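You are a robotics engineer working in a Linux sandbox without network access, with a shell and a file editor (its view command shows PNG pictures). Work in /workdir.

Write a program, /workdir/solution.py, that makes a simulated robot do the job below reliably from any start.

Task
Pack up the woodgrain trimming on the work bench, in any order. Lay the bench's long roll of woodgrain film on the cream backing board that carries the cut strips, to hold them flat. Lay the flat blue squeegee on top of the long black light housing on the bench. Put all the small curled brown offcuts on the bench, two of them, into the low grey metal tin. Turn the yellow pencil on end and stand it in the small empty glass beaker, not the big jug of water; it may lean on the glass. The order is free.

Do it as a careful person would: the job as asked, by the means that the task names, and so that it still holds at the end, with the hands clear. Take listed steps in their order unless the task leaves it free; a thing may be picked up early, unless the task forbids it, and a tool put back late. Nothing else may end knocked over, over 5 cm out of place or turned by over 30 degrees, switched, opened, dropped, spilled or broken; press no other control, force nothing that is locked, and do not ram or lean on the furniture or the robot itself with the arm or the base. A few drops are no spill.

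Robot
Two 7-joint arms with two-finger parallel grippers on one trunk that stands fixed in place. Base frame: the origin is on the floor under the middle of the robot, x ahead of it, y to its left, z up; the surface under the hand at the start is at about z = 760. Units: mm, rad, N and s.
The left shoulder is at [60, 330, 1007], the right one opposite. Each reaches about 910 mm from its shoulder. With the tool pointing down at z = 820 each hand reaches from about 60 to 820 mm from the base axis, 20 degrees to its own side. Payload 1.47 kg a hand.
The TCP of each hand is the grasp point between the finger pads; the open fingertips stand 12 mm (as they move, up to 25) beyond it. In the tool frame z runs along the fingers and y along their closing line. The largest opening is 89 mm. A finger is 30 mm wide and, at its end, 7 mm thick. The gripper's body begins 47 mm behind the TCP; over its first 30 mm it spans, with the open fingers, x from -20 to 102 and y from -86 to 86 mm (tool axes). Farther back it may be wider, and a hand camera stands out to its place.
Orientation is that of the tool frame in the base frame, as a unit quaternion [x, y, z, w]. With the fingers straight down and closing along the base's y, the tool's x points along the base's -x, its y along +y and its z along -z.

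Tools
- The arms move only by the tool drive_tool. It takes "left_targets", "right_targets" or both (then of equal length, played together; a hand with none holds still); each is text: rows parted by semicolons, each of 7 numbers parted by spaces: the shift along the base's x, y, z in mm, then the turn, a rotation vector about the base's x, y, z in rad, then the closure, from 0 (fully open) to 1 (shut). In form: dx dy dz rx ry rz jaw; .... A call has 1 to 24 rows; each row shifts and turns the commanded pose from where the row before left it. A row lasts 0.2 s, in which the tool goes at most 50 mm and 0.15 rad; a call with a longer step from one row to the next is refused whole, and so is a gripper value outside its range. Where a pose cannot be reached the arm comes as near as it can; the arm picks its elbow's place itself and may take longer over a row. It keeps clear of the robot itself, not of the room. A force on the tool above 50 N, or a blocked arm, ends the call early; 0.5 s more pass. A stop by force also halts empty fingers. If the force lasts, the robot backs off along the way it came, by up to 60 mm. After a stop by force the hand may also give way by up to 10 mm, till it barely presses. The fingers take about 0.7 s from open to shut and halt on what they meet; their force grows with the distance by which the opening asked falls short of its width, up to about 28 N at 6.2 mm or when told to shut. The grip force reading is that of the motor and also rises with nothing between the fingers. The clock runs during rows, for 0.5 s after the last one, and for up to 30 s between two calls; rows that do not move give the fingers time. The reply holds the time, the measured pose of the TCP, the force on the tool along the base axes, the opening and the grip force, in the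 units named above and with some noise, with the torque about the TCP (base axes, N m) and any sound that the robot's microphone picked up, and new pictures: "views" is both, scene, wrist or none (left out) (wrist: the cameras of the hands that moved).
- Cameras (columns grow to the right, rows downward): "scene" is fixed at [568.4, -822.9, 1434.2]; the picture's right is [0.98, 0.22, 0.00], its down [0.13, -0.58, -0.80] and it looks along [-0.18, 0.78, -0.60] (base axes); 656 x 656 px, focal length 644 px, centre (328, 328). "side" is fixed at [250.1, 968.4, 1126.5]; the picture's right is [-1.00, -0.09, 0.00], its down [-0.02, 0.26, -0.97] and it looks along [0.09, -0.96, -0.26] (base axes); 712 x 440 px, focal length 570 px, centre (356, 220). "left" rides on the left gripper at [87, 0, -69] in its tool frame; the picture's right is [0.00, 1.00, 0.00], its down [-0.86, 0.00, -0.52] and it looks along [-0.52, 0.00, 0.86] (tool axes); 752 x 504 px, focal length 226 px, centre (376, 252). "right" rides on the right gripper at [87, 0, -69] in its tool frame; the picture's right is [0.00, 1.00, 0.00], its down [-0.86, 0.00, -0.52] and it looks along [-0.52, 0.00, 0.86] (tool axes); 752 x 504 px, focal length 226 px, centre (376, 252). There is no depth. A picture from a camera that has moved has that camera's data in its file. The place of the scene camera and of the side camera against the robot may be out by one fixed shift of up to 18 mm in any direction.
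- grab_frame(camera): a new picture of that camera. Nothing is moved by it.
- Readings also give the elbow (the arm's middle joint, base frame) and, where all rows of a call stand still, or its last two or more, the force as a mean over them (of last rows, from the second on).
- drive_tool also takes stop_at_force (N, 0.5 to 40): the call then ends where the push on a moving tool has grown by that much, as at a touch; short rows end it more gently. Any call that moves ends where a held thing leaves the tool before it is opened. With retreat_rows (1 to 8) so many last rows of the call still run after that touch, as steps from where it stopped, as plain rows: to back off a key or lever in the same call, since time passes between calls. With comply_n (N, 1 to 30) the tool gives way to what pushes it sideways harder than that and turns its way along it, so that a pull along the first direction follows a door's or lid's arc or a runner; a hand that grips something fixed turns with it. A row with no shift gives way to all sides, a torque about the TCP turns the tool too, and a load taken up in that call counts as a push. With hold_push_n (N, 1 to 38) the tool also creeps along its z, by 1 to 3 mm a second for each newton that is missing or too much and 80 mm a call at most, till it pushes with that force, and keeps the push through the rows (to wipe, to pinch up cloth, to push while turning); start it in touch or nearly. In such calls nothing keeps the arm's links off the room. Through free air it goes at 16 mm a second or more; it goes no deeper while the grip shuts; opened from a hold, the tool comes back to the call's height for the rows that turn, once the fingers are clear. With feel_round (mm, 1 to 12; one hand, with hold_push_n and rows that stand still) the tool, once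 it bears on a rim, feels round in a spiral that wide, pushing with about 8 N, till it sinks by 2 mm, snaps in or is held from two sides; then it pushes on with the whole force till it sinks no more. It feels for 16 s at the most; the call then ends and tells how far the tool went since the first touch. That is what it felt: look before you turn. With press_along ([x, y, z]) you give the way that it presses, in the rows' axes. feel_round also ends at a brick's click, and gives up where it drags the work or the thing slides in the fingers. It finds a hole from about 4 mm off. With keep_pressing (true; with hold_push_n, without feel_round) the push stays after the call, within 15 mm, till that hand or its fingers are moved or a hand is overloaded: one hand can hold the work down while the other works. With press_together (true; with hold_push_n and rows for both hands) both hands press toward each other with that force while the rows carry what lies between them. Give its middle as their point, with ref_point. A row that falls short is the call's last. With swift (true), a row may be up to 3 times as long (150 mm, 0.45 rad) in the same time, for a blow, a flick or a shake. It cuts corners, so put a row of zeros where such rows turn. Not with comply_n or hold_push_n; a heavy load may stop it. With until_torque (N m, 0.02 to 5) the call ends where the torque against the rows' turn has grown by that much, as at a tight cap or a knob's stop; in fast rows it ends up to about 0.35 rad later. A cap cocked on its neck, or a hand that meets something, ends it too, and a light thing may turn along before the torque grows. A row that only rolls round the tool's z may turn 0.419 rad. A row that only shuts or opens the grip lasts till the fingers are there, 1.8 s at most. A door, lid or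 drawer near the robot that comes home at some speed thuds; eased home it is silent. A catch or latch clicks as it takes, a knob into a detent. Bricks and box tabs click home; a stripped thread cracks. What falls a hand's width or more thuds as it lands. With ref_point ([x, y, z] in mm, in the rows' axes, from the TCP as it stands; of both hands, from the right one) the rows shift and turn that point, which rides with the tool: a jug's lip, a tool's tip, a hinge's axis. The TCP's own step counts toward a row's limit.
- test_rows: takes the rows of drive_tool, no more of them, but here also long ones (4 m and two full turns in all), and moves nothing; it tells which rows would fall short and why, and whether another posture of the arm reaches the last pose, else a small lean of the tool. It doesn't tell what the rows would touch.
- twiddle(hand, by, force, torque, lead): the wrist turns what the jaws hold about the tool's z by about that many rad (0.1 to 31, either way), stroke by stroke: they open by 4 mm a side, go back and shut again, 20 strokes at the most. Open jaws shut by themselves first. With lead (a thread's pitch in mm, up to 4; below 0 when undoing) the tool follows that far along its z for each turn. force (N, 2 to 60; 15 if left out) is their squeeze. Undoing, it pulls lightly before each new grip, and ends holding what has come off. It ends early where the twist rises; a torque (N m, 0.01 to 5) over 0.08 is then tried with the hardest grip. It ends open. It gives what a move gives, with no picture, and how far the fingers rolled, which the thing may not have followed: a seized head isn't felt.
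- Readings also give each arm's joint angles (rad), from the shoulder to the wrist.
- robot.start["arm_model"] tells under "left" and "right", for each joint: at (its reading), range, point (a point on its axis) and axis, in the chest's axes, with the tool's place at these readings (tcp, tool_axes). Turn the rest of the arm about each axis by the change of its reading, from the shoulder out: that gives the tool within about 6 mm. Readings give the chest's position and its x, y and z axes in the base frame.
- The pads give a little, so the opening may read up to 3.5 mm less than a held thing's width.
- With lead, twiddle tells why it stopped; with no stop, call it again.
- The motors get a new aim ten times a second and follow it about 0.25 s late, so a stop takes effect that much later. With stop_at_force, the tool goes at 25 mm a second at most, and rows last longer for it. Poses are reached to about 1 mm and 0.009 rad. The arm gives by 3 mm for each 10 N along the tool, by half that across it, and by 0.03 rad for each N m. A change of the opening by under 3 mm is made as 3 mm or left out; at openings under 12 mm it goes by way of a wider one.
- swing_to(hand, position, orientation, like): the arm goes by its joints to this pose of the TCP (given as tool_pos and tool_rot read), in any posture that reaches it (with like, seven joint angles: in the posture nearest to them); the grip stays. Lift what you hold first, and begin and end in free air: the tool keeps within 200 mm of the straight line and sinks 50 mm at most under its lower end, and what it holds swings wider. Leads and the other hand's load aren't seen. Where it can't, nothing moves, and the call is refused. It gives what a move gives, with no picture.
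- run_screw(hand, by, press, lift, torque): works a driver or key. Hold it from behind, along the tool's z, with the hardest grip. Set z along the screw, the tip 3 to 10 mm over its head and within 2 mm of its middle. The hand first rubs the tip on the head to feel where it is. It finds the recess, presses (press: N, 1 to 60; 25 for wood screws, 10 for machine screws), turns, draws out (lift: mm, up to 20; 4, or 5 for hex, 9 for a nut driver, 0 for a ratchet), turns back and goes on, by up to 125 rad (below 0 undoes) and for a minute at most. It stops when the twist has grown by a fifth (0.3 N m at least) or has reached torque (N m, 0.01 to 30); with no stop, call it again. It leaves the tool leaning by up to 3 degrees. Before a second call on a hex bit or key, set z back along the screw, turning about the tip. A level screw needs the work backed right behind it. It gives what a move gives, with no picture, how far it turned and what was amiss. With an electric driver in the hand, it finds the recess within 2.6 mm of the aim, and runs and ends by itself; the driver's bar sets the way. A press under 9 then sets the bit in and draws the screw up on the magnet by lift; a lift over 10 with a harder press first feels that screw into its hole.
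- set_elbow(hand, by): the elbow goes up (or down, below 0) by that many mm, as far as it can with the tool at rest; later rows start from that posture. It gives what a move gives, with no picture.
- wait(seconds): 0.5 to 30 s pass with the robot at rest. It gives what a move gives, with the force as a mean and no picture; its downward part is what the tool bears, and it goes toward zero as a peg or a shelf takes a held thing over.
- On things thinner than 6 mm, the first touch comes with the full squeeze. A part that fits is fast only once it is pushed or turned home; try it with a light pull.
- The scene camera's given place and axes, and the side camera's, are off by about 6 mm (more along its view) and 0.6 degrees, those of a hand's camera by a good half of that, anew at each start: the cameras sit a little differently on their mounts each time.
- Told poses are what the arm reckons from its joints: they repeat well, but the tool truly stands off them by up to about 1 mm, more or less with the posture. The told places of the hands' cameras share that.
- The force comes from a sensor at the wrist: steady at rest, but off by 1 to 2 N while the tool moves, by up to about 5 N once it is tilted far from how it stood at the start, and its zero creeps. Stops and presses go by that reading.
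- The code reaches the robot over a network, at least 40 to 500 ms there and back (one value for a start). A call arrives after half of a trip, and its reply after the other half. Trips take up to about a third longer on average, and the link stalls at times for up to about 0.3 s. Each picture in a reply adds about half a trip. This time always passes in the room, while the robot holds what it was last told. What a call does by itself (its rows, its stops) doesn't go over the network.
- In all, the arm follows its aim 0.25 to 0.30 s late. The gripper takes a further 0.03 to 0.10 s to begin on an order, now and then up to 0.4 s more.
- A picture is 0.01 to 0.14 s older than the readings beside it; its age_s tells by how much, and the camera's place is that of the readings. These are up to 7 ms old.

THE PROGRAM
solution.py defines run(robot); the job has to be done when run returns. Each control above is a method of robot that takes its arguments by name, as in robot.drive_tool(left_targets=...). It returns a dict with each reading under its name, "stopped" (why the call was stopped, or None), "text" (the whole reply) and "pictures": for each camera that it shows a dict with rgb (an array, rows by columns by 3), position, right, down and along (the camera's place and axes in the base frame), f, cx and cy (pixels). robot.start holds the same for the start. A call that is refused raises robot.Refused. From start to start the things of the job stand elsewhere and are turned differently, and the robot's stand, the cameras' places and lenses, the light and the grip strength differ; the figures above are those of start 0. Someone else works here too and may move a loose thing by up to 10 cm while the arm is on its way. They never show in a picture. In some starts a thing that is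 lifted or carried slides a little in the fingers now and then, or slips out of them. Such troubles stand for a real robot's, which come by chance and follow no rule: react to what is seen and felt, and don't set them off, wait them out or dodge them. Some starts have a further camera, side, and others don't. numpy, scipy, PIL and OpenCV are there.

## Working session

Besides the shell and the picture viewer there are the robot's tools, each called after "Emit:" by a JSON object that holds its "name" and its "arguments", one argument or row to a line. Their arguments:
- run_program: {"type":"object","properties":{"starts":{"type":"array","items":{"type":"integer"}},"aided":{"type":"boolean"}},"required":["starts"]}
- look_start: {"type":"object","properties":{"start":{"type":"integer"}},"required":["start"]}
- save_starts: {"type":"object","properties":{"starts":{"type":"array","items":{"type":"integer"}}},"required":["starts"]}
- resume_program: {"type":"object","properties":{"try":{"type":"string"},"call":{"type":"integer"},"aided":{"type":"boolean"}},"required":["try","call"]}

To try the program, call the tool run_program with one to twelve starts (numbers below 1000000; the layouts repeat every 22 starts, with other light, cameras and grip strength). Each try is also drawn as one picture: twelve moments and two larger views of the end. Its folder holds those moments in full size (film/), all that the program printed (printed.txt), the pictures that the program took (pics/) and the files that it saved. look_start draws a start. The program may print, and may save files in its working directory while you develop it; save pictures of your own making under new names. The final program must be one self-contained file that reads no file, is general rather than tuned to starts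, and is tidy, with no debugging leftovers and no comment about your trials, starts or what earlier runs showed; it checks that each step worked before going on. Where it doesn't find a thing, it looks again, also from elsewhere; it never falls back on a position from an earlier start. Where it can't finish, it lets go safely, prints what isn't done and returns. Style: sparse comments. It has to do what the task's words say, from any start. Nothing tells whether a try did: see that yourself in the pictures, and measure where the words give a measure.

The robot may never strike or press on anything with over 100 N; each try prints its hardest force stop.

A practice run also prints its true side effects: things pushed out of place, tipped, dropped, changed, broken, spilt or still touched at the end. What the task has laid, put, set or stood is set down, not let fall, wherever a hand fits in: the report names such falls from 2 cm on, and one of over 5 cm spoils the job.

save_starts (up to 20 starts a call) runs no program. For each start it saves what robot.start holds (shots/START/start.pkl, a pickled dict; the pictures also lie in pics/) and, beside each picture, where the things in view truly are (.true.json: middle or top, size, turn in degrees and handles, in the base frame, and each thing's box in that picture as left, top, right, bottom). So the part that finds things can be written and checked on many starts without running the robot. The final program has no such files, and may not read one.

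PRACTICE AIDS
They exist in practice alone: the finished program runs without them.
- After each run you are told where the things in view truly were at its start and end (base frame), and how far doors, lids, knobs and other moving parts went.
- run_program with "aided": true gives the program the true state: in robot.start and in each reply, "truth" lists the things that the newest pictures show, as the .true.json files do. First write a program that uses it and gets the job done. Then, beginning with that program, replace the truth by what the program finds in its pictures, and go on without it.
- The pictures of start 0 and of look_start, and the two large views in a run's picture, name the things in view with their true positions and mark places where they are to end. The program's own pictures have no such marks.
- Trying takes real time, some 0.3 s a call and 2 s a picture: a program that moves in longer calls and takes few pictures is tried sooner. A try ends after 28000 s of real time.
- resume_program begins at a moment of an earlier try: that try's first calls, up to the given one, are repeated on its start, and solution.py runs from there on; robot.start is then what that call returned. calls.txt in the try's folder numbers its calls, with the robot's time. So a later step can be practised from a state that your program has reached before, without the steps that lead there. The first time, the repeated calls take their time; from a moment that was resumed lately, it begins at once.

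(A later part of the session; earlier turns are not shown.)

Emit:
{"name": "run_program", "arguments": {
  "starts": [49,50,51,52,53,54,55,56,57,58,62,67]
}}

```text
start 49: the program ran to its end; ended at 338 s after 185 calls; force stops 0; side effects: none; picture: runs/019_start49/film.png
truly, at the start (base frame, mm): roll of teak film middle [389.0, 150.0, 794.0], turned -91.0 degrees; waxed backing board middle [550.0, 20.0, 762.0], turned -90.0 degrees; felt-edged squeegee middle [239.0, 262.0, 768.0], turned 3.0 degrees; bare light housing middle [786.0, 4.0, 785.0], turned -100.0 degrees; curled offcut middle [291.0, 403.0, 768.0], turned 121.0 degrees; scrap tin middle [336.0, -219.0, 785.0], turned -107.0 degrees; curled offcut middle [453.0, -78.0, 768.0], turned -95.0 degrees; pencil middle [283.0, 45.0, 764.0], turned 59.0 degrees; lab beaker middle [261.0, -367.0, 807.0], turned 155.0 degrees; short woodgrain strip middle [518.0, -117.0, 764.0], turned -90.0 degrees; narrow woodgrain strip middle [487.0, 20.0, 764.0], turned -90.0 degrees; long woodgrain strip middle [552.0, 20.0, 764.0], turned -90.0 degrees; wide woodgrain strip middle [598.0, 20.0, 764.0], turned -90.0 degrees; short woodgrain strip middle [518.0, 157.0, 764.0], turned -90.0 degrees
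truly, at the end (base frame, mm): roll of teak film middle [548.0, 18.0, 800.0], turned -90.0 degrees; waxed backing board middle [550.0, 20.0, 762.0], turned -90.0 degrees; felt-edged squeegee middle [780.0, -36.0, 817.0], turned 24.0 degrees; bare light housing middle [786.0, 4.0, 785.0], turned -100.0 degrees; curled offcut middle [348.0, -240.0, 772.0], turned -59.0 degrees; scrap tin middle [336.0, -219.0, 785.0], turned -107.0 degrees; curled offcut middle [335.0, -219.0, 772.0], turned -63.0 degrees; pencil middle [251.0, -380.0, 837.0], turned 63.0 degrees; lab beaker middle [261.0, -367.0, 807.0], turned 155.0 degrees; yellow duster middle [575.0, 426.0, 761.0], its own corners [[469.0, 526.0, 761.0], [471.0, 332.0, 762.0], [668.0, 333.0, 764.0], [667.0, 527.0, 762.0]], 100% lying open; measuring jug middle [550.0, -575.0, 832.0], turned -90.0 degrees; short woodgrain strip middle [518.0, 157.0, 764.0], turned -90.0 degrees
Trying again: the squeegee has been moved.
Done: the roll, the squeegee, both offcuts and the pencil are put away.

start 50: the program ran to its end; ended at 286 s after 180 calls; force stops 0; side effects: none; picture: runs/019_start50/film.png
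truly, at the start (base frame, mm): roll of teak film middle [464.0, 170.0, 794.0], turned -90.0 degrees; waxed backing board middle [600.0, 120.0, 762.0], turned -90.0 degrees; felt-edged squeegee middle [320.0, 318.0, 768.0], turned 11.0 degrees; bare light housing middle [774.0, 120.0, 785.0], turned -90.0 degrees; curled offcut middle [407.0, 373.0, 768.0], turned -72.0 degrees; scrap tin middle [418.0, -127.0, 785.0], turned 128.0 degrees; curled offcut middle [322.0, 217.0, 768.0], turned -180.0 degrees; pencil middle [358.0, 163.0, 764.0], turned -96.0 degrees; lab beaker middle [400.0, -265.0, 807.0], turned 50.0 degrees; narrow woodgrain strip middle [537.0, 120.0, 764.0], turned -90.0 degrees
truly, at the end (base frame, mm): roll of teak film middle [598.0, 114.0, 800.0], turned -90.0 degrees; waxed backing board middle [600.0, 120.0, 762.0], turned -90.0 degrees; felt-edged squeegee middle [776.0, 80.0, 817.0], turned 33.0 degrees; bare light housing middle [774.0, 120.0, 785.0], turned -90.0 degrees; curled offcut middle [392.0, -131.0, 780.0], turned -88.0 degrees; scrap tin middle [418.0, -127.0, 785.0], turned 128.0 degrees; curled offcut middle [417.0, -128.0, 772.0], turned -180.0 degrees; pencil middle [398.0, -281.0, 839.0], turned -92.0 degrees; lab beaker middle [400.0, -265.0, 807.0], turned 50.0 degrees; short woodgrain strip middle [568.0, 257.0, 764.0], turned -90.0 degrees; narrow woodgrain strip middle [537.0, 120.0, 764.0], turned -90.0 degrees; yellow duster middle [625.0, 526.0, 761.0], its own corners [[519.0, 626.0, 761.0], [521.0, 432.0, 762.0], [718.0, 433.0, 764.0], [717.0, 627.0, 762.0]], 100% lying open; measuring jug middle [600.0, -475.0, 832.0], turned -90.0 degrees
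Trying again: the offcut has been moved.
Done: the roll, the squeegee, both offcuts and the pencil are put away.

start 51: the program ran to its end; ended at 263 s after 175 calls; force stops 0; side effects: none; picture: runs/019_start51/film.png
truly, at the start (base frame, mm): roll of teak film middle [414.0, 120.0, 794.0], turned -90.0 degrees; waxed backing board middle [550.0, 70.0, 762.0], turned -90.0 degrees; felt-edged squeegee middle [250.0, 351.0, 768.0], turned -110.0 degrees; bare light housing middle [842.0, 28.0, 785.0], turned 84.0 degrees; curled offcut middle [333.0, 419.0, 768.0], turned -130.0 degrees; scrap tin middle [255.0, -148.0, 785.0], turned 70.0 degrees; curled offcut middle [274.0, 188.0, 768.0], turned 111.0 degrees; pencil middle [273.0, 36.0, 764.0], turned 38.0 degrees; lab beaker middle [436.0, -299.0, 807.0], turned 120.0 degrees; short woodgrain strip middle [518.0, -67.0, 764.0], turned -90.0 degrees; narrow woodgrain strip middle [487.0, 70.0, 764.0], turned -90.0 degrees; long woodgrain strip middle [552.0, 70.0, 764.0], turned -90.0 degrees; wide woodgrain strip middle [598.0, 70.0, 764.0], turned -90.0 degrees
truly, at the end (base frame, mm): roll of teak film middle [550.0, 64.0, 800.0], turned -90.0 degrees; waxed backing board middle [550.0, 70.0, 762.0], turned -90.0 degrees; felt-edged squeegee middle [838.0, -14.0, 817.0], turned -155.0 degrees; bare light housing middle [842.0, 28.0, 785.0], turned 84.0 degrees; curled offcut middle [255.0, -150.0, 772.0], turned -128.0 degrees; scrap tin middle [255.0, -148.0, 785.0], turned 70.0 degrees; curled offcut middle [266.0, -140.0, 782.0], turned 125.0 degrees; pencil middle [437.0, -314.0, 837.0], turned 93.0 degrees; lab beaker middle [436.0, -299.0, 807.0], turned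 120.0 degrees; short woodgrain strip middle [518.0, 207.0, 764.0], turned -90.0 degrees; yellow duster middle [575.0, 476.0, 761.0], its own corners [[469.0, 576.0, 761.0], [471.0, 382.0, 762.0], [668.0, 383.0, 764.0], [667.0, 577.0, 762.0]], 100% lying open; measuring jug middle [550.0, -525.0, 832.0], turned -90.0 degrees; left bench drawer middle [387.0, 297.0, 628.0], slid to 0.0 (shut 0.0, open 320.0); narrow woodgrain strip middle [487.0, 70.0, 764.0], turned -90.0 degrees; kitchen scale middle [590.0, -770.0, 769.0], turned -90.0 degrees
truly, parts that move: middle bench drawer slides from 0 (shut) to 320 (open) mm: 0 at the start, 0 to 0 on the way, 0 at the end; left bench drawer slides from 0 (shut) to 320 (open) mm: 0 at the start, 0 to 0 on the way, 0 at the end; conditioner pump slides from 0 (shut) to 13 (open) mm: -0 at the start, -0 to -0 on the way, -0 at the end; right bench drawer slides from 0 (shut) to 320 (open) mm: 0 at the start, 0 to 0 on the way, 0 at the end
Trying again: the squeegee has been moved.
Done: the roll, the squeegee, both offcuts and the pencil are put away.

start 52: the program ran to its end; ended at 282 s after 174 calls; force stops 0; side effects: none; picture: runs/019_start52/film.png
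truly, at the start (base frame, mm): roll of teak film middle [464.0, 120.0, 794.0], turned -90.0 degrees; waxed backing board middle [600.0, 70.0, 762.0], turned -90.0 degrees; felt-edged squeegee middle [386.0, 499.0, 768.0], turned 88.0 degrees; bare light housing middle [835.0, 56.0, 785.0], turned 88.0 degrees; curled offcut middle [295.0, 76.0, 768.0], turned 60.0 degrees; scrap tin middle [426.0, -258.0, 785.0], turned -91.0 degrees; curled offcut middle [315.0, 147.0, 768.0], turned -92.0 degrees; pencil middle [401.0, -12.0, 764.0], turned 81.0 degrees; lab beaker middle [323.0, -195.0, 807.0], turned 18.0 degrees; short woodgrain strip middle [568.0, 207.0, 764.0], turned -90.0 degrees; short woodgrain strip middle [568.0, -67.0, 764.0], turned -90.0 degrees; narrow woodgrain strip middle [537.0, 70.0, 764.0], turned -90.0 degrees
truly, at the end (base frame, mm): roll of teak film middle [609.0, 69.0, 799.0], turned -90.0 degrees; waxed backing board middle [600.0, 70.0, 762.0], turned -90.0 degrees; felt-edged squeegee middle [833.0, 55.0, 817.0], turned -2.0 degrees; bare light housing middle [835.0, 56.0, 785.0], turned 88.0 degrees; curled offcut middle [426.0, -258.0, 772.0], turned 71.0 degrees; scrap tin middle [426.0, -258.0, 785.0], turned -91.0 degrees; curled offcut middle [427.0, -235.0, 772.0], turned -104.0 degrees; pencil middle [317.0, -209.0, 838.0], turned 63.0 degrees; lab beaker middle [323.0, -195.0, 807.0], turned 18.0 degrees; short woodgrain strip middle [568.0, 207.0, 764.0], turned -90.0 degrees; yellow duster middle [625.0, 476.0, 761.0], its own corners [[519.0, 576.0, 761.0], [521.0, 382.0, 762.0], [718.0, 383.0, 764.0], [717.0, 577.0, 762.0]], 100% lying open; measuring jug middle [600.0, -525.0, 832.0], turned -90.0 degrees; narrow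 woodgrain strip middle [537.0, 70.0, 764.0], turned -90.0 degrees
Trying again: the offcut has been moved.
Done: the roll, the squeegee, both offcuts and the pencil are put away.

start 53: the program ran to its end; ended at 270 s after 164 calls; force stops 0; side effects: none; picture: runs/019_start53/film.png
truly, at the start (base frame, mm): roll of teak film middle [414.0, 120.0, 794.0], turned -90.0 degrees; waxed backing board middle [550.0, 70.0, 762.0], turned -90.0 degrees; felt-edged squeegee middle [318.0, 311.0, 768.0], turned -80.0 degrees; bare light housing middle [776.0, 25.0, 785.0], turned 71.0 degrees; curled offcut middle [364.0, 441.0, 768.0], turned 54.0 degrees; scrap tin middle [277.0, -241.0, 785.0], turned 21.0 degrees; curled offcut middle [360.0, 199.0, 768.0], turned -151.0 degrees; pencil middle [266.0, -1.0, 764.0], turned 45.0 degrees; lab beaker middle [298.0, -366.0, 807.0], turned 130.0 degrees; short woodgrain strip middle [518.0, 207.0, 764.0], turned -90.0 degrees; narrow woodgrain strip middle [487.0, 70.0, 764.0], turned -90.0 degrees; short woodgrain strip middle [518.0, -67.0, 764.0], turned -90.0 degrees; long woodgrain strip middle [552.0, 70.0, 764.0], turned -90.0 degrees; wide woodgrain strip middle [598.0, 70.0, 764.0], turned -90.0 degrees; yellow duster middle [575.0, 476.0, 761.0], its own corners [[469.0, 576.0, 761.0], [471.0, 382.0, 762.0], [668.0, 383.0, 764.0], [667.0, 577.0, 762.0]], 100% lying open
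truly, at the end (base frame, mm): roll of teak film middle [548.0, 65.0, 800.0], turned -90.0 degrees; waxed backing board middle [550.0, 70.0, 762.0], turned -90.0 degrees; felt-edged squeegee middle [778.0, 27.0, 817.0], turned -19.0 degrees; bare light housing middle [776.0, 25.0, 785.0], turned 71.0 degrees; curled offcut middle [278.0, -242.0, 772.0], turned 51.0 degrees; scrap tin middle [277.0, -241.0, 785.0], turned 21.0 degrees; curled offcut middle [291.0, -226.0, 772.0], turned 50.0 degrees; pencil middle [290.0, -380.0, 837.0], turned 68.0 degrees; lab beaker middle [298.0, -366.0, 807.0], turned 130.0 degrees; short woodgrain strip middle [518.0, -67.0, 764.0], turned -90.0 degrees; teaspoon middle [550.0, -390.0, 767.0], turned -12.0 degrees; measuring jug middle [550.0, -525.0, 832.0], turned -90.0 degrees; narrow woodgrain strip middle [487.0, 70.0, 764.0], turned -90.0 degrees
Done: the roll, the squeegee, both offcuts and the pencil are put away.

start 54: the program ran to its end; ended at 349 s after 204 calls; force stops 0; side effects: none; picture: runs/019_start54/film.png
truly, at the start (base frame, mm): roll of teak film middle [414.0, 170.0, 794.0], turned -90.0 degrees; waxed backing board middle [550.0, 120.0, 762.0], turned -90.0 degrees; felt-edged squeegee middle [257.0, 371.0, 768.0], turned 31.0 degrees; bare light housing middle [759.0, 110.0, 785.0], turned -96.0 degrees; curled offcut middle [329.0, 93.0, 768.0], turned -42.0 degrees; scrap tin middle [391.0, -245.0, 785.0], turned 145.0 degrees; curled offcut middle [333.0, 240.0, 768.0], turned -19.0 degrees; pencil middle [247.0, 3.0, 764.0], turned 94.0 degrees; lab beaker middle [248.0, -232.0, 807.0], turned 179.0 degrees; short woodgrain strip middle [518.0, 257.0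, 764.0], turned -90.0 degrees; short woodgrain strip middle [518.0, -17.0, 764.0], turned -90.0 degrees; narrow woodgrain strip middle [487.0, 120.0, 764.0], turned -90.0 degrees; long woodgrain strip middle [552.0, 120.0, 764.0], turned -90.0 degrees; wide woodgrain strip middle [598.0, 120.0, 764.0], turned -90.0 degrees
truly, at the end (base frame, mm): roll of teak film middle [548.0, 116.0, 800.0], turned -90.0 degrees; waxed backing board middle [550.0, 120.0, 762.0], turned -90.0 degrees; felt-edged squeegee middle [758.0, 112.0, 817.0], turned 174.0 degrees; bare light housing middle [759.0, 110.0, 785.0], turned -96.0 degrees; curled offcut middle [395.0, -246.0, 772.0], turned -29.0 degrees; scrap tin middle [391.0, -245.0, 785.0], turned 145.0 degrees; curled offcut middle [372.0, -243.0, 772.0], turned 171.0 degrees; pencil middle [237.0, -246.0, 837.0], turned 59.0 degrees; lab beaker middle [248.0, -232.0, 807.0], turned 179.0 degrees; short woodgrain strip middle [518.0, 257.0, 764.0], turned -90.0 degrees; kitchen scale tare button middle [504.0, -775.0, 779.0], slid to -0.0 (shut 0.0, open 2.0); yellow duster middle [575.0, 526.0, 761.0], its own corners [[469.0, 626.0, 761.0], [471.0, 432.0, 762.0], [668.0, 433.0, 764.0], [667.0, 627.0, 762.0]], 100% lying open; narrow woodgrain strip middle [487.0, 120.0, 764.0], turned -90.0 degrees; measuring jug middle [550.0, -475.0, 832.0], turned -90.0 degrees; long woodgrain strip middle [552.0, 120.0, 764.0], turned -90.0 degrees; kitchen scale middle [590.0, -720.0, 769.0], turned -90.0 degrees
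truly, parts that move: kitchen scale tare button slides from 0 (shut) to 2 (open) mm: -0 at the start, -0 to -0 on the way, -0 at the end
Trying again: the offcut is not where it was.
Done: the roll, the squeegee, both offcuts and the pencil are put away.

start 55: the program ran to its end; ended at 399 s after 245 calls; force stops 0; side effects: none; picture: runs/019_start55/film.png
truly, at the start (base frame, mm): roll of teak film middle [414.0, 120.0, 794.0], turned -90.0 degrees; waxed backing board middle [550.0, 70.0, 762.0], turned -90.0 degrees; felt-edged squeegee middle [277.0, 528.0, 768.0], turned -92.0 degrees; bare light housing middle [724.0, 70.0, 785.0], turned -90.0 degrees; curled offcut middle [261.0, 206.0, 768.0], turned 84.0 degrees; scrap tin middle [433.0, -294.0, 785.0], turned -98.0 degrees; curled offcut middle [267.0, 113.0, 768.0], turned 60.0 degrees; pencil middle [335.0, -2.0, 764.0], turned -69.0 degrees; lab beaker middle [246.0, -208.0, 807.0], turned -91.0 degrees; short woodgrain strip middle [518.0, 207.0, 764.0], turned -90.0 degrees; narrow woodgrain strip middle [487.0, 70.0, 764.0], turned -90.0 degrees; short woodgrain strip middle [518.0, -67.0, 764.0], turned -90.0 degrees; long woodgrain strip middle [552.0, 70.0, 764.0], turned -90.0 degrees
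truly, at the end (base frame, mm): roll of teak film middle [547.0, 67.0, 800.0], turned -90.0 degrees; waxed backing board middle [550.0, 70.0, 762.0], turned -90.0 degrees; felt-edged squeegee middle [727.0, 110.0, 817.0], turned -90.0 degrees; bare light housing middle [724.0, 70.0, 785.0], turned -90.0 degrees; curled offcut middle [434.0, -270.0, 772.0], turned -92.0 degrees; scrap tin middle [433.0, -294.0, 785.0], turned -98.0 degrees; curled offcut middle [436.0, -297.0, 772.0], turned -114.0 degrees; pencil middle [237.0, -225.0, 838.0], turned -120.0 degrees; lab beaker middle [246.0, -208.0, 807.0], turned -91.0 degrees; short woodgrain strip middle [518.0, 207.0, 764.0], turned -90.0 degrees; yellow duster middle [575.0, 476.0, 761.0], its own corners [[469.0, 576.0, 761.0], [471.0, 382.0, 762.0], [668.0, 383.0, 764.0], [667.0, 577.0, 762.0]], 100% lying open; measuring jug middle [550.0, -525.0, 832.0], turned -90.0 degrees; kitchen scale tare button middle [504.0, -825.0, 779.0], slid to -0.0 (shut 0.0, open 2.0); narrow woodgrain strip middle [487.0, 70.0, 764.0], turned -90.0 degrees; kitchen scale middle [590.0, -770.0, 769.0], turned -90.0 degrees
truly, parts that move: kitchen scale tare button slides from 0 (shut) to 2 (open) mm: -0 at the start, -0 to -0 on the way, -0 at the end
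Trying again: the squeegee has been moved.
Trying again: the offcut slipped out of the fingers.
Trying again: the pencil slipped out of the fingers.
Done: the roll, the squeegee, both offcuts and the pencil are put away.

start 56: the program ran to its end; ended at 359 s after 206 calls; force stops 0; side effects: none; picture: runs/019_start56/film.png
truly, at the start (base frame, mm): roll of teak film middle [409.0, 233.0, 794.0], turned 94.0 degrees; waxed backing board middle [550.0, 70.0, 762.0], turned -90.0 degrees; felt-edged squeegee middle [293.0, 402.0, 768.0], turned -171.0 degrees; bare light housing middle [790.0, 57.0, 785.0], turned -102.0 degrees; curled offcut middle [244.0, 315.0, 768.0], turned 50.0 degrees; scrap tin middle [238.0, -107.0, 785.0], turned -14.0 degrees; curled offcut middle [335.0, -40.0, 768.0], turned 167.0 degrees; pencil middle [316.0, 115.0, 764.0], turned -80.0 degrees; lab beaker middle [274.0, -214.0, 807.0], turned -90.0 degrees; short woodgrain strip middle [518.0, 207.0, 764.0], turned -90.0 degrees; short woodgrain strip middle [518.0, -67.0, 764.0], turned -90.0 degrees; narrow woodgrain strip middle [487.0, 70.0, 764.0], turned -90.0 degrees; long woodgrain strip middle [552.0, 70.0, 764.0], turned -90.0 degrees; wide woodgrain strip middle [598.0, 70.0, 764.0], turned -90.0 degrees
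truly, at the end (base frame, mm): roll of teak film middle [538.0, 70.0, 786.0], turned 90.0 degrees; waxed backing board middle [551.0, 70.0, 762.0], turned -90.0 degrees; felt-edged squeegee middle [797.0, 98.0, 817.0], turned -13.0 degrees; bare light housing middle [790.0, 57.0, 785.0], turned -102.0 degrees; curled offcut middle [234.0, -105.0, 772.0], turned 81.0 degrees; scrap tin middle [238.0, -107.0, 785.0], turned -14.0 degrees; curled offcut middle [236.0, -123.0, 780.0], turned 173.0 degrees; pencil middle [265.0, -231.0, 838.0], turned -117.0 degrees; lab beaker middle [274.0, -214.0, 807.0], turned -90.0 degrees; short woodgrain strip middle [518.0, 207.0, 764.0], turned -90.0 degrees; yellow duster middle [575.0, 476.0, 761.0], its own corners [[469.0, 576.0, 761.0], [471.0, 382.0, 762.0], [668.0, 383.0, 764.0], [667.0, 577.0, 762.0]], 100% lying open; measuring jug middle [550.0, -525.0, 832.0], turned -90.0 degrees; kitchen scale tare button middle [504.0, -825.0, 779.0], slid to -0.0 (shut 0.0, open 2.0); left bench drawer middle [387.0, 297.0, 628.0], slid to 0.0 (shut 0.0, open 320.0); narrow woodgrain strip middle [488.0, 70.0, 764.0], turned -90.0 degrees; kitchen scale middle [590.0, -770.0, 769.0], turned -90.0 degrees
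truly, parts that move: middle bench drawer slides from 0 (shut) to 320 (open) mm: 0 at the start, 0 to 0 on the way, 0 at the end; left bench drawer slides from 0 (shut) to 320 (open) mm: 0 at the start, 0 to 0 on the way, 0 at the end; kitchen scale tare button slides from 0 (shut) to 2 (open) mm: -0 at the start, -0 to -0 on the way, -0 at the end
Trying again: the roll slipped out of the fingers.
Done: the roll, the squeegee, both offcuts and the pencil are put away.

start 57: the program ran to its end; ended at 347 s after 197 calls; force stops 0; side effects: none; picture: runs/019_start57/film.png
truly, at the start (base frame, mm): roll of teak film middle [414.0, 170.0, 794.0], turned -90.0 degrees; waxed backing board middle [550.0, 120.0, 762.0], turned -90.0 degrees; felt-edged squeegee middle [372.0, 572.0, 768.0], turned 115.0 degrees; bare light housing middle [724.0, 120.0, 785.0], turned -90.0 degrees; curled offcut middle [314.0, 99.0, 768.0], turned 26.0 degrees; scrap tin middle [400.0, -140.0, 785.0], turned -90.0 degrees; curled offcut middle [372.0, 417.0, 768.0], turned 86.0 degrees; pencil middle [251.0, 115.0, 764.0], turned 70.0 degrees; lab beaker middle [279.0, -224.0, 807.0], turned -136.0 degrees; short woodgrain strip middle [518.0, -17.0, 764.0], turned -90.0 degrees; yellow duster middle [575.0, 526.0, 761.0], its own corners [[469.0, 626.0, 761.0], [471.0, 432.0, 762.0], [668.0, 433.0, 764.0], [667.0, 627.0, 762.0]], 100% lying open; narrow woodgrain strip middle [487.0, 120.0, 764.0], turned -90.0 degrees; short woodgrain strip middle [518.0, 257.0, 764.0], turned -90.0 degrees; long woodgrain strip middle [552.0, 120.0, 764.0], turned -90.0 degrees; wide woodgrain strip middle [598.0, 120.0, 764.0], turned -90.0 degrees; glass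 cleaner trigger middle [821.0, 610.0, 985.0], turned to -0.0 degrees (shut 0.0, open 20.0)
truly, at the end (base frame, mm): roll of teak film middle [547.0, 121.0, 800.0], turned -89.0 degrees; waxed backing board middle [554.0, 121.0, 762.0], turned -91.0 degrees; felt-edged squeegee middle [724.0, 117.0, 817.0], turned 90.0 degrees; bare light housing middle [724.0, 120.0, 785.0], turned -90.0 degrees; curled offcut middle [383.0, -154.0, 772.0], turned -153.0 degrees; scrap tin middle [400.0, -140.0, 785.0], turned -90.0 degrees; curled offcut middle [405.0, -141.0, 772.0], turned 65.0 degrees; pencil middle [271.0, -240.0, 838.0], turned 62.0 degrees; lab beaker middle [279.0, -224.0, 807.0], turned -136.0 degrees; short woodgrain strip middle [523.0, 258.0, 764.0], turned -91.0 degrees; kitchen scale tare button middle [504.0, -775.0, 779.0], slid to -0.0 (shut 0.0, open 2.0); yellow duster middle [576.0, 526.0, 761.0], its own corners [[469.0, 626.0, 761.0], [472.0, 432.0, 762.0], [669.0, 433.0, 764.0], [667.0, 627.0, 762.0]], 100% lying open; narrow woodgrain strip middle [491.0, 122.0, 764.0], turned -91.0 degrees; measuring jug middle [550.0, -475.0, 832.0], turned -90.0 degrees; long woodgrain strip middle [556.0, 121.0, 764.0], turned -91.0 degrees; kitchen scale middle [590.0, -720.0, 769.0], turned -90.0 degrees
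truly, parts that move: glass cleaner trigger turns from 0 (shut) to 20 (open) degrees: -0 at the start, -0 to -0 on the way, -0 at the end; kitchen scale tare button slides from 0 (shut) to 2 (open) mm: -0 at the start, -0 to -0 on the way, -0 at the end
Trying again: the squeegee slipped out of the fingers.
Done: the roll, the squeegee, both offcuts and the pencil are put away.

start 58: the program ran to its end; ended at 360 s after 192 calls; force stops 0; side effects: none; picture: runs/019_start58/film.png
truly, at the start (base frame, mm): roll of teak film middle [414.0, 120.0, 794.0], turned -90.0 degrees; waxed backing board middle [550.0, 70.0, 762.0], turned -90.0 degrees; felt-edged squeegee middle [348.0, 507.0, 768.0], turned 20.0 degrees; bare light housing middle [766.0, 49.0, 785.0], turned 109.0 degrees; curled offcut middle [341.0, 300.0, 768.0], turned 34.0 degrees; scrap tin middle [419.0, -216.0, 785.0], turned 176.0 degrees; curled offcut middle [254.0, 186.0, 768.0], turned -9.0 degrees; pencil middle [319.0, 99.0, 764.0], turned -111.0 degrees; lab beaker middle [278.0, -294.0, 807.0], turned -131.0 degrees; short woodgrain strip middle [518.0, 207.0, 764.0], turned -90.0 degrees; narrow woodgrain strip middle [487.0, 70.0, 764.0], turned -90.0 degrees; short woodgrain strip middle [518.0, -67.0, 764.0], turned -90.0 degrees; long woodgrain strip middle [552.0, 70.0, 764.0], turned -90.0 degrees; yellow duster middle [575.0, 476.0, 761.0], its own corners [[469.0, 576.0, 761.0], [471.0, 382.0, 762.0], [668.0, 383.0, 764.0], [667.0, 577.0, 762.0]], 100% lying open; wide woodgrain strip middle [598.0, 70.0, 764.0], turned -90.0 degrees
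truly, at the end (base frame, mm): roll of teak film middle [546.0, 67.0, 800.0], turned -90.0 degrees; waxed backing board middle [550.0, 70.0, 762.0], turned -90.0 degrees; felt-edged squeegee middle [744.0, 120.0, 817.0], turned 19.0 degrees; bare light housing middle [766.0, 49.0, 785.0], turned 109.0 degrees; curled offcut middle [418.0, -219.0, 772.0], turned 30.0 degrees; scrap tin middle [419.0, -216.0, 785.0], turned 176.0 degrees; curled offcut middle [443.0, -216.0, 772.0], turned 180.0 degrees; pencil middle [273.0, -312.0, 839.0], turned -107.0 degrees; lab beaker middle [278.0, -294.0, 807.0], turned -131.0 degrees; short woodgrain strip middle [518.0, 207.0, 764.0], turned -90.0 degrees; yellow duster middle [575.0, 476.0, 761.0], its own corners [[469.0, 576.0, 761.0], [471.0, 382.0, 762.0], [668.0, 383.0, 764.0], [667.0, 577.0, 762.0]], 100% lying open; measuring jug middle [550.0, -525.0, 832.0], turned -90.0 degrees; kitchen scale tare button middle [504.0, -825.0, 779.0], slid to -0.0 (shut 0.0, open 2.0); narrow woodgrain strip middle [487.0, 70.0, 764.0], turned -90.0 degrees; kitchen scale middle [590.0, -770.0, 769.0], turned -90.0 degrees
truly, parts that move: conditioner pump slides from 0 (shut) to 13 (open) mm: -0 at the start, -0 to -0 on the way, -0 at the end; kitchen scale tare button slides from 0 (shut) to 2 (open) mm: -0 at the start, -0 to -0 on the way, -0 at the end; glass cleaner trigger turns from 0 (shut) to 20 (open) degrees: -0 at the start, -0 to -0 on the way, -0 at the end
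Trying again: the offcut is not seen where it was let go.
Done: the roll, the squeegee, both offcuts and the pencil are put away.

start 62: the program ran to its end; ended at 262 s after 166 calls; force stops 0; side effects: none; picture: runs/019_start62/film.png
truly, at the start (base frame, mm): roll of teak film middle [414.0, 120.0, 794.0], turned -90.0 degrees; waxed backing board middle [550.0, 70.0, 762.0], turned -90.0 degrees; felt-edged squeegee middle [268.0, 334.0, 768.0], turned -127.0 degrees; bare light housing middle [835.0, 60.0, 785.0], turned 77.0 degrees; curled offcut middle [356.0, 256.0, 768.0], turned -112.0 degrees; scrap tin middle [274.0, -167.0, 785.0], turned 160.0 degrees; curled offcut middle [345.0, 150.0, 768.0], turned 44.0 degrees; pencil middle [268.0, 55.0, 764.0], turned -106.0 degrees; lab beaker middle [417.0, -322.0, 807.0], turned -107.0 degrees; short woodgrain strip middle [518.0, -67.0, 764.0], turned -90.0 degrees; short woodgrain strip middle [518.0, 207.0, 764.0], turned -90.0 degrees; narrow woodgrain strip middle [487.0, 70.0, 764.0], turned -90.0 degrees; long woodgrain strip middle [552.0, 70.0, 764.0], turned -90.0 degrees
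truly, at the end (base frame, mm): roll of teak film middle [549.0, 64.0, 800.0], turned -90.0 degrees; waxed backing board middle [550.0, 70.0, 762.0], turned -90.0 degrees; felt-edged squeegee middle [834.0, 58.0, 817.0], turned -12.0 degrees; bare light housing middle [835.0, 60.0, 785.0], turned 77.0 degrees; curled offcut middle [294.0, -155.0, 772.0], turned -148.0 degrees; scrap tin middle [274.0, -167.0, 785.0], turned 160.0 degrees; curled offcut middle [274.0, -167.0, 772.0], turned 23.0 degrees; pencil middle [419.0, -341.0, 839.0], turned -84.0 degrees; lab beaker middle [417.0, -322.0, 807.0], turned -107.0 degrees; short woodgrain strip middle [518.0, 207.0, 764.0], turned -90.0 degrees; yellow duster middle [575.0, 476.0, 761.0], its own corners [[469.0, 576.0, 761.0], [471.0, 382.0, 762.0], [668.0, 383.0, 764.0], [667.0, 577.0, 762.0]], 100% lying open; measuring jug middle [550.0, -525.0, 832.0], turned -90.0 degrees; kitchen scale tare button middle [504.0, -825.0, 779.0], slid to -0.0 (shut 0.0, open 2.0); narrow woodgrain strip middle [487.0, 70.0, 764.0], turned -90.0 degrees; kitchen scale middle [590.0, -770.0, 769.0], turned -90.0 degrees
truly, parts that move: kitchen scale tare button slides from 0 (shut) to 2 (open) mm: -0 at the start, -0 to -0 on the way, -0 at the end
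Done: the roll, the squeegee, both offcuts and the pencil are put away.

start 67: the program ran to its end; ended at 289 s after 166 calls; force stops 0; side effects: none; picture: runs/019_start67/film.png
truly, at the start (base frame, mm): roll of teak film middle [414.0, 120.0, 794.0], turned -90.0 degrees; waxed backing board middle [550.0, 70.0, 762.0], turned -90.0 degrees; felt-edged squeegee middle [274.0, 351.0, 768.0], turned 81.0 degrees; bare light housing middle [791.0, 30.0, 785.0], turned 109.0 degrees; curled offcut middle [340.0, 118.0, 768.0], turned 92.0 degrees; scrap tin middle [273.0, -270.0, 785.0], turned 11.0 degrees; curled offcut middle [264.0, 145.0, 768.0], turned -71.0 degrees; pencil middle [322.0, -7.0, 764.0], turned -124.0 degrees; lab beaker middle [408.0, -281.0, 807.0], turned -103.0 degrees; narrow woodgrain strip middle [487.0, 70.0, 764.0], turned -90.0 degrees; short woodgrain strip middle [518.0, 207.0, 764.0], turned -90.0 degrees; long woodgrain strip middle [552.0, 70.0, 764.0], turned -90.0 degrees; short woodgrain strip middle [518.0, -67.0, 764.0], turned -90.0 degrees; wide woodgrain strip middle [598.0, 70.0, 764.0], turned -90.0 degrees
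truly, at the end (base frame, mm): roll of teak film middle [558.0, 66.0, 799.0], turned -90.0 degrees; waxed backing board middle [550.0, 70.0, 762.0], turned -90.0 degrees; felt-edged squeegee middle [788.0, 32.0, 817.0], turned 18.0 degrees; bare light housing middle [791.0, 30.0, 785.0], turned 109.0 degrees; curled offcut middle [275.0, -275.0, 772.0], turned 49.0 degrees; scrap tin middle [273.0, -270.0, 785.0], turned 11.0 degrees; curled offcut middle [290.0, -257.0, 772.0], turned 44.0 degrees; pencil middle [402.0, -299.0, 839.0], turned -115.0 degrees; lab beaker middle [408.0, -281.0, 807.0], turned -103.0 degrees; short woodgrain strip middle [518.0, -67.0, 764.0], turned -90.0 degrees; teaspoon middle [550.0, -390.0, 767.0], turned -12.0 degrees; measuring jug middle [550.0, -525.0, 832.0], turned -90.0 degrees; narrow woodgrain strip middle [487.0, 70.0, 764.0], turned -90.0 degrees
Done: the roll, the squeegee, both offcuts and the pencil are put away.
```

```bash
cd /workdir; echo 57; sed -n '/DBG read/,$p' runs/019_start57/trace.txt | cut -c1-165 | head -95
```

```text
57
# DBG read bo(549,119,270 q82) ho(724,119,90 q94) ti(399,-142,0 q91) be(278,-227,0 q56) sq(367,570,116 q88) ro(408,168,270 q55) pe(252,119,70 q85) of(372,416,-4 q81)
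17 49.1 swing_to left [367.0, 570.1, 1019.7] h-64 t0 o88.8 F[0.0, -0.3, -0.1] T[0.04, -0.01, 0.01] q[-2.5, 0.7, 2.1, 2.2, -0.6, 1.4, -1.3]
18 49.1 test_rows left every row is in reach
19 49.1 grab_frame left pic10
# DBG sight squeegee (368,569,116 q88) shift 1.0
20 51.0 drive_tool left [367.1, 569.7, 1019.8] h-64 t0 o88.8 F[0.0, -0.1, -0.1] T[0.01, -0.01, 0.0] q[-2.5, 0.7, 2.1, 2.2, -0.6, 1.4, -1.3]
21 53.0 drive_tool left [367.8, 569.4, 854.9] h-64 t0 o88.8 F[0.2, 0.2, 0.0] T[-0.05, 0.04, 0.01] q[-2.3, 0.6, 1.7, 2.4, -0.8, 1.0, -1.2]
22 53.0 grab_frame left pic11
# DBG sight squeegee (368,569,114 q92) shift 2.0
23 54.9 drive_tool left [367.3, 568.5, 809.6] h-66 t0 o88.8 F[0.3, -0.1, -0.1] T[0.02, 0.05, -0.01] q[-2.2, 0.6, 1.5, 2.5, -0.9, 0.8, -1.2]
24 54.9 grab_frame left pic12
# DBG sight squeegee (367,570,115 q91) shift 2.0
25 56.7 drive_tool left [367.1, 570.4, 799.6] h-65 t0 o88.8 F[0.0, -0.2, -0.2] T[0.02, 0.0, 0.0] q[-2.2, 0.6, 1.5, 2.5, -0.9, 0.8, -1.2]
26 58.0 wait 
27 60.2 drive_tool left [367.3, 569.7, 779.4] h-65 t0 o88.8 F[0.2, -0.2, 0.0] T[0.02, 0.03, 0.0] q[-2.1, 0.6, 1.4, 2.5, -0.9, 0.8, -1.1]
28 61.2 drive_tool left [367.2, 569.7, 779.6] h-65 t0 o69.9 F[0.0, -0.2, 0.6] T[0.01, 0.03, -0.02] q[-2.1, 0.6, 1.4, 2.5, -0.9, 0.8, -1.1]
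29 62.8 drive_tool left [367.1, 569.9, 809.4] h-65 t0 o69.9 F[0.3, 0.2, -0.8] T[-0.03, 0.05, -0.02] q[-2.2, 0.6, 1.5, 2.5, -0.9, 0.8, -1.2]
30 62.8 test_rows left every row is in reach
31 64.2 drive_tool left [366.7, 569.4, 821.4] h-65 t0 o69.9 F[0.4, 0.0, -0.8] T[0.0, 0.06, 0.01] q[-2.2, 0.6, 1.6, 2.5, -0.8, 0.9, -1.2]
32 67.3 drive_tool left [596.7, 393.2, 841.7] h-77 t-0 o61.9 F[0.8, 0.5, -0.4] T[-0.07, 0.1, 0.0] q[-1.1, 0.8, 1.2, 1.9, -0.8, 1.1, -0.9] STOP stopped in row 12 (lef
# Trying again: the squeegee slipped out of the fingers.
33 68.7 drive_tool left [596.4, 393.2, 900.1] h-77 t-0 o61.9 F[0.2, 0.2, -0.2] T[-0.03, 0.03, -0.01] q[-1.1, 0.7, 1.2, 1.8, -0.7, 1.2, -1.0]
34 70.2 drive_tool left [596.4, 393.9, 1020.9] h-77 t-0 o61.9 F[0.0, 0.5, 0.0] T[-0.06, 0.01, 0.0] q[-1.1, 0.6, 1.4, 1.6, -0.6, 1.4, -1.1]
35 71.6 drive_tool left [597.1, 392.7, 1020.4] h-77 t-0 o88.8 F[-0.1, 0.1, -0.2] T[-0.03, -0.01, -0.01] q[-1.1, 0.6, 1.4, 1.6, -0.6, 1.4, -1.1]
36 73.8 swing_to left [329.4, 289.9, 1040.4] h-170 t-0 o88.8 F[0.0, -0.2, -0.4] T[0.01, 0.01, 0.0] q[-1.7, 1.2, 2.4, 2.4, -0.7, 1.8, -2.0]
37 73.8 grab_frame left pic13
38 77.2 swing_to left [599.5, 110.1, 1040.5] h-90 t0 o88.8 F[0.0, -0.3, -0.4] T[0.02, 0.0, 0.0] q[-0.1, 0.5, 0.7, 1.3, -0.3, 1.5, -1.0]
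39 77.2 grab_frame left pic14
40 80.8 swing_to left [349.8, 370.3, 1040.4] h0 t0 o88.8 F[0.4, 0.2, -0.2] T[-0.06, 0.06, 0.01] q[-1.6, 1.4, 2.4, 2.3, -0.9, 2.0, 0.9]
41 80.8 grab_frame left pic15
42 83.6 swing_to left [299.7, 650.5, 1080.0] h-0 t-0 o88.8 F[0.2, 0.0, -0.1] T[-0.02, 0.03, 0.0] q[-2.5, 0.9, 2.1, 1.9, -0.7, 1.8, -0.3]
43 86.9 swing_to right [330.7, -150.3, 1039.8] h170 t0 o88.8 F[0.0, 0.1, -0.1] T[0.0, -0.01, 0.0] q[-1.1, 1.1, 2.3, 2.2, -0.8, 1.8, -1.6]
44 86.9 grab_frame right pic16
45 90.8 swing_to right [600.2, 29.5, 1040.4] h90 t-0 o88.8 F[-0.2, 0.3, -0.3] T[-0.04, -0.05, -0.01] q[0.6, 0.7, 0.0, 0.8, -0.0, 1.6, -1.0]
46 90.8 grab_frame right pic17
47 95.1 swing_to right [349.9, -230.3, 1040.0] h0 t0 o88.8 F[-0.1, -0.1, -0.2] T[0.02, -0.04, 0.0] q[-1.4, 1.2, 2.3, 2.3, -0.8, 1.8, 1.2]
48 95.1 grab_frame right pic18
# DBG shapes []
# DBG shapes []
# DBG shapes []
# DBG shapes [('offcut', 372, 416, np.float64(0.81))]
# DBG shapes [('offcut', 314, 99, np.float64(0.75))]
# DBG read bo(549,119,270 q81) ho(724,119,90 q94) ti(399,-141,0 q91) be(278,-226,0 q53) sq(578,419,106 q73) ro(408,168,270 q56) pe(252,121,70 q84) of(372,416,-7 q81)
49 110.0 swing_to right [300.9, -649.1, 1080.0] h-0 t-0 o88.8 F[0.0, -0.3, 0.1] T[0.05, 0.0, -0.01] q[-2.4, 0.9, 2.1, 1.9, -0.7, 1.8, -0.2]
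50 112.4 swing_to left [578.6, 419.1, 1019.7] h-73 t0 o88.8 F[0.3, 0.2, -0.4] T[-0.05, 0.04, -0.01] q[-1.2, 0.4, 1.2, 1.7, -0.3, 1.3, -1.2]
51 112.4 test_rows left every row is in reach
52 112.4 grab_frame left pic19
# DBG sight squeegee (575,418,106 q92) shift 3.0
53 114.4 drive_tool left [578.1, 419.3, 1020.0] h-73 t0 o88.8 F[-0.1, 0.3, -0.3] T[-0.05, -0.02, 0.0] q[-1.2, 0.4, 1.2, 1.7, -0.3, 1.3, -1.2]
54 116.6 drive_tool left [576.0, 417.8, 854.0] h-74 t0 o88.8 F[0.0, 0.3, 0.0] T[-0.05, 0.0, 0.0] q[-1.1, 0.5, 1.0, 2.0, -0.6, 1.0, -1.1]
55 116.6 grab_frame left pic20
# DBG sight squeegee (575,420,106 q94) shift 2.0
56 118.4 drive_tool left [574.3, 420.8, 809.3] h-74 t0 o88.8 F[0.0, 0.0, 0.0] T[0.0, 0.01, -0.01] q[-1.0, 0.6, 0.9, 2.0, -0.6, 0.9, -1.0]
57 118.4 grab_frame left pic21
# DBG sight squeegee (575,421,106 q93) shift 1.0
58 120.1 drive_tool left [575.1, 420.9, 800.6] h-73 t-0 o88.8 F[0.2, 0.4, -0.1] T[-0.06, 0.03, 0.0] q[-1.0, 0.6, 0.9, 2.0, -0.7, 0.9, -1.0]
59 121.4 wait 
60 123.6 drive_tool left [574.4, 420.4, 779.3] h-73 t0 o88.8 F[-0.1, 0.0, 0.0] T[-0.01, -0.01, 0.0] q[-1.0, 0.7, 0.9, 2.0, -0.7, 0.8, -1.0]
61 125.6 drive_tool left [575.8, 420.1, 782.5] h-73 t0 o69.9 F[0.8, -0.2, 5.2] T[-0.12, 0.13, 0.0] q[-1.0, 0.7, 0.9, 2.0, -0.7, 0.8, -1.0]
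62 127.3 drive_tool left [574.4, 420.6, 809.2] h-73 t0 o69.9 F[0.0, 0.4, -0.3] T[-0.05, 0.0, -0.01] q[-1.0, 0.6, 0.9, 2.0, -0.6, 0.9, -1.0]
63 127.3 test_rows left every row is in reach
64 130.0 drive_tool left [586.3, 239.8, 836.9] h-82 t-0 o69.9 F[0.5, 0.8, -0.3] T[-0.1, 0.07, 0.01] q[-0.7, 0.6, 1.0, 1.9, -0.6, 1.0, -0.8]
65 133.2 drive_tool left [723.9, 118.8, 866.9] h-90 t-0 o69.9 F[0.4, 0.4, -0.5] T[-0.07, 0.05, -0.01] q[-0.0, 1.1, 0.8, 0.9, -0.7, 1.4, -1.0]
66 133.2 grab_frame left pic22
# DBG sight housing (728,119,90 q60) shift 4.0
67 135.8 drive_tool left [723.8, 118.9, 865.6] h-90 t-0 o69.9 F[0.2, 0.2, -0.2] T[-0.03, 0.02, 0.0] q[-0.0, 1.1, 0.8, 0.9, -0.7, 1.4, -1.0]
68 139.5 drive_tool left [725.0, 118.7, 830.5] h-90 t0 o69.9 F[-0.1, 0.6, 0.8] T[0.03, -0.04, 0.01] q[-0.0, 1.1, 0.8, 0.9, -0.7, 1.3, -1.0] STOP stopped in row 15 (l
# DBG height squeegee 0.9
69 141.1 drive_tool left [723.7, 118.2, 830.4] h-90 t0 o88.8 F[0.2, 0.3, -0.1] T[-0.05, 0.03, 0.0] q[-0.0, 1.1, 0.8, 0.9, -0.7, 1.3, -1.0]
70 142.4 wait 
71 144.3 drive_tool left [724.0, 118.4, 904.1] h-90 t0 o88.8 F[0.6, 0.2, -0.3] T[-0.03, 0.09, 0.0] q[0.0, 1.1, 0.8, 0.7, -0.7, 1.5, -1.0]
72 144.3 grab_frame left pic23
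# DBG sight squeegee (719,117,-90 q94) shift 5.4
73 146.6 drive_tool left [644.7, 144.0, 1021.8] h-90 t0 o88.8 F[0.3, 0.4, 0.4] T[-0.07, 0.04, 0.0] q[-0.3, 0.7, 0.9, 1.2, -0.5, 1.5, -1.0]
74 149.2 swing_to left [407.6, 168.0, 1019.6] h-90 t0 o88.8 F[0.1, 0.2, -0.1] T[-0.02, 0.01, 0.0] q[-1.2, 0.9, 2.1, 2.2, -0.7, 1.6, -0.5]
75 149.2 test_rows left every row is in reach
76 149.2 grab_frame left pic24
# DBG sight roll (407,168,270 q55) shift 1.0
77 152.7 drive_tool left [407.7, 167.8, 1019.5] h-90 t-0 o84.0 F[0.2, 0.3, 0.1] T[-0.06, 0.03, 0.0] q[-1.2, 0.9, 2.1, 2.1, -0.7, 1.6, -0.5]
78 154.4 drive_tool left [406.9, 168.0, 921.4] h-90 t-0 o84.0 F[0.3, 0.6, 0.3] T[-0.09, 0.05, 0.0] q[-1.2, 0.9, 1.9, 2.3, -0.9, 1.4, -0.4]
79 154.4 grab_frame left pic25
# DBG sight roll (407,168,270 q54) shift 0.3
80 158.0 drive_tool left [407.1, 169.1, 846.6] h-90 t0 o84.0 F[0.2, 0.4, 0.1] T[-0.07, 0.04, -0.01] q[-1.2, 0.9, 1.7, 2.4, -1.0, 1.2, -0.4]
81 158.0 grab_frame left pic26
# DBG sight roll (407,168,273 q69) shift 2.9
82 161.3 drive_tool left [407.1, 167.4, 837.8] h-87 t-0 o84.0 F[0.3, 0.6, -0.1] T[-0.1, 0.04, -0.01] q[-1.2, 0.9, 1.7, 2.4, -1.0, 1.1, -0.3]
83 162.6 wait 
84 166.6 drive_tool left [407.3, 167.8, 791.7] h-87 t-0 o84.0 F[0.5, 0.3, -0.2] T[-0.05, 0.06, 0.0] q[-1.1, 0.9, 1.5, 2.5, -1.2, 1.1, -0.3]
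85 168.0 drive_tool left [407.3, 167.5, 792.2] h-87 t0 o43.7 F[-0.4, 0.9, 0.8] T[-0.08, 0.06, -0.13] q[-1.1, 0.9, 1.5, 2.5, -1.2, 1.0, -0.3]
86 170.1 drive_tool left [407.1, 167.6, 836.5] h-87 t0 o43.7 F[0.7, 0.3, -3.8] T[-0.06, 0.11, -0.01] q[-1.2, 0.9, 1.7, 2.4, -1.0, 1.1, -0.3]
87 171.3 wait 
# DBG torque 4.0 -0.01
88 171.3 test_rows left every row is in reach
89 173.6 drive_tool left [549.5, 118.9, 836.7] h-90 t0 o43.7 F[0.2, 0.4, -4.1] T[-0.09, 0.02, 0.0] q[-0.7, 1.0, 1.4, 1.9, -1.0, 1.2, -0.5]
90 173.6 grab_frame left pic27
```

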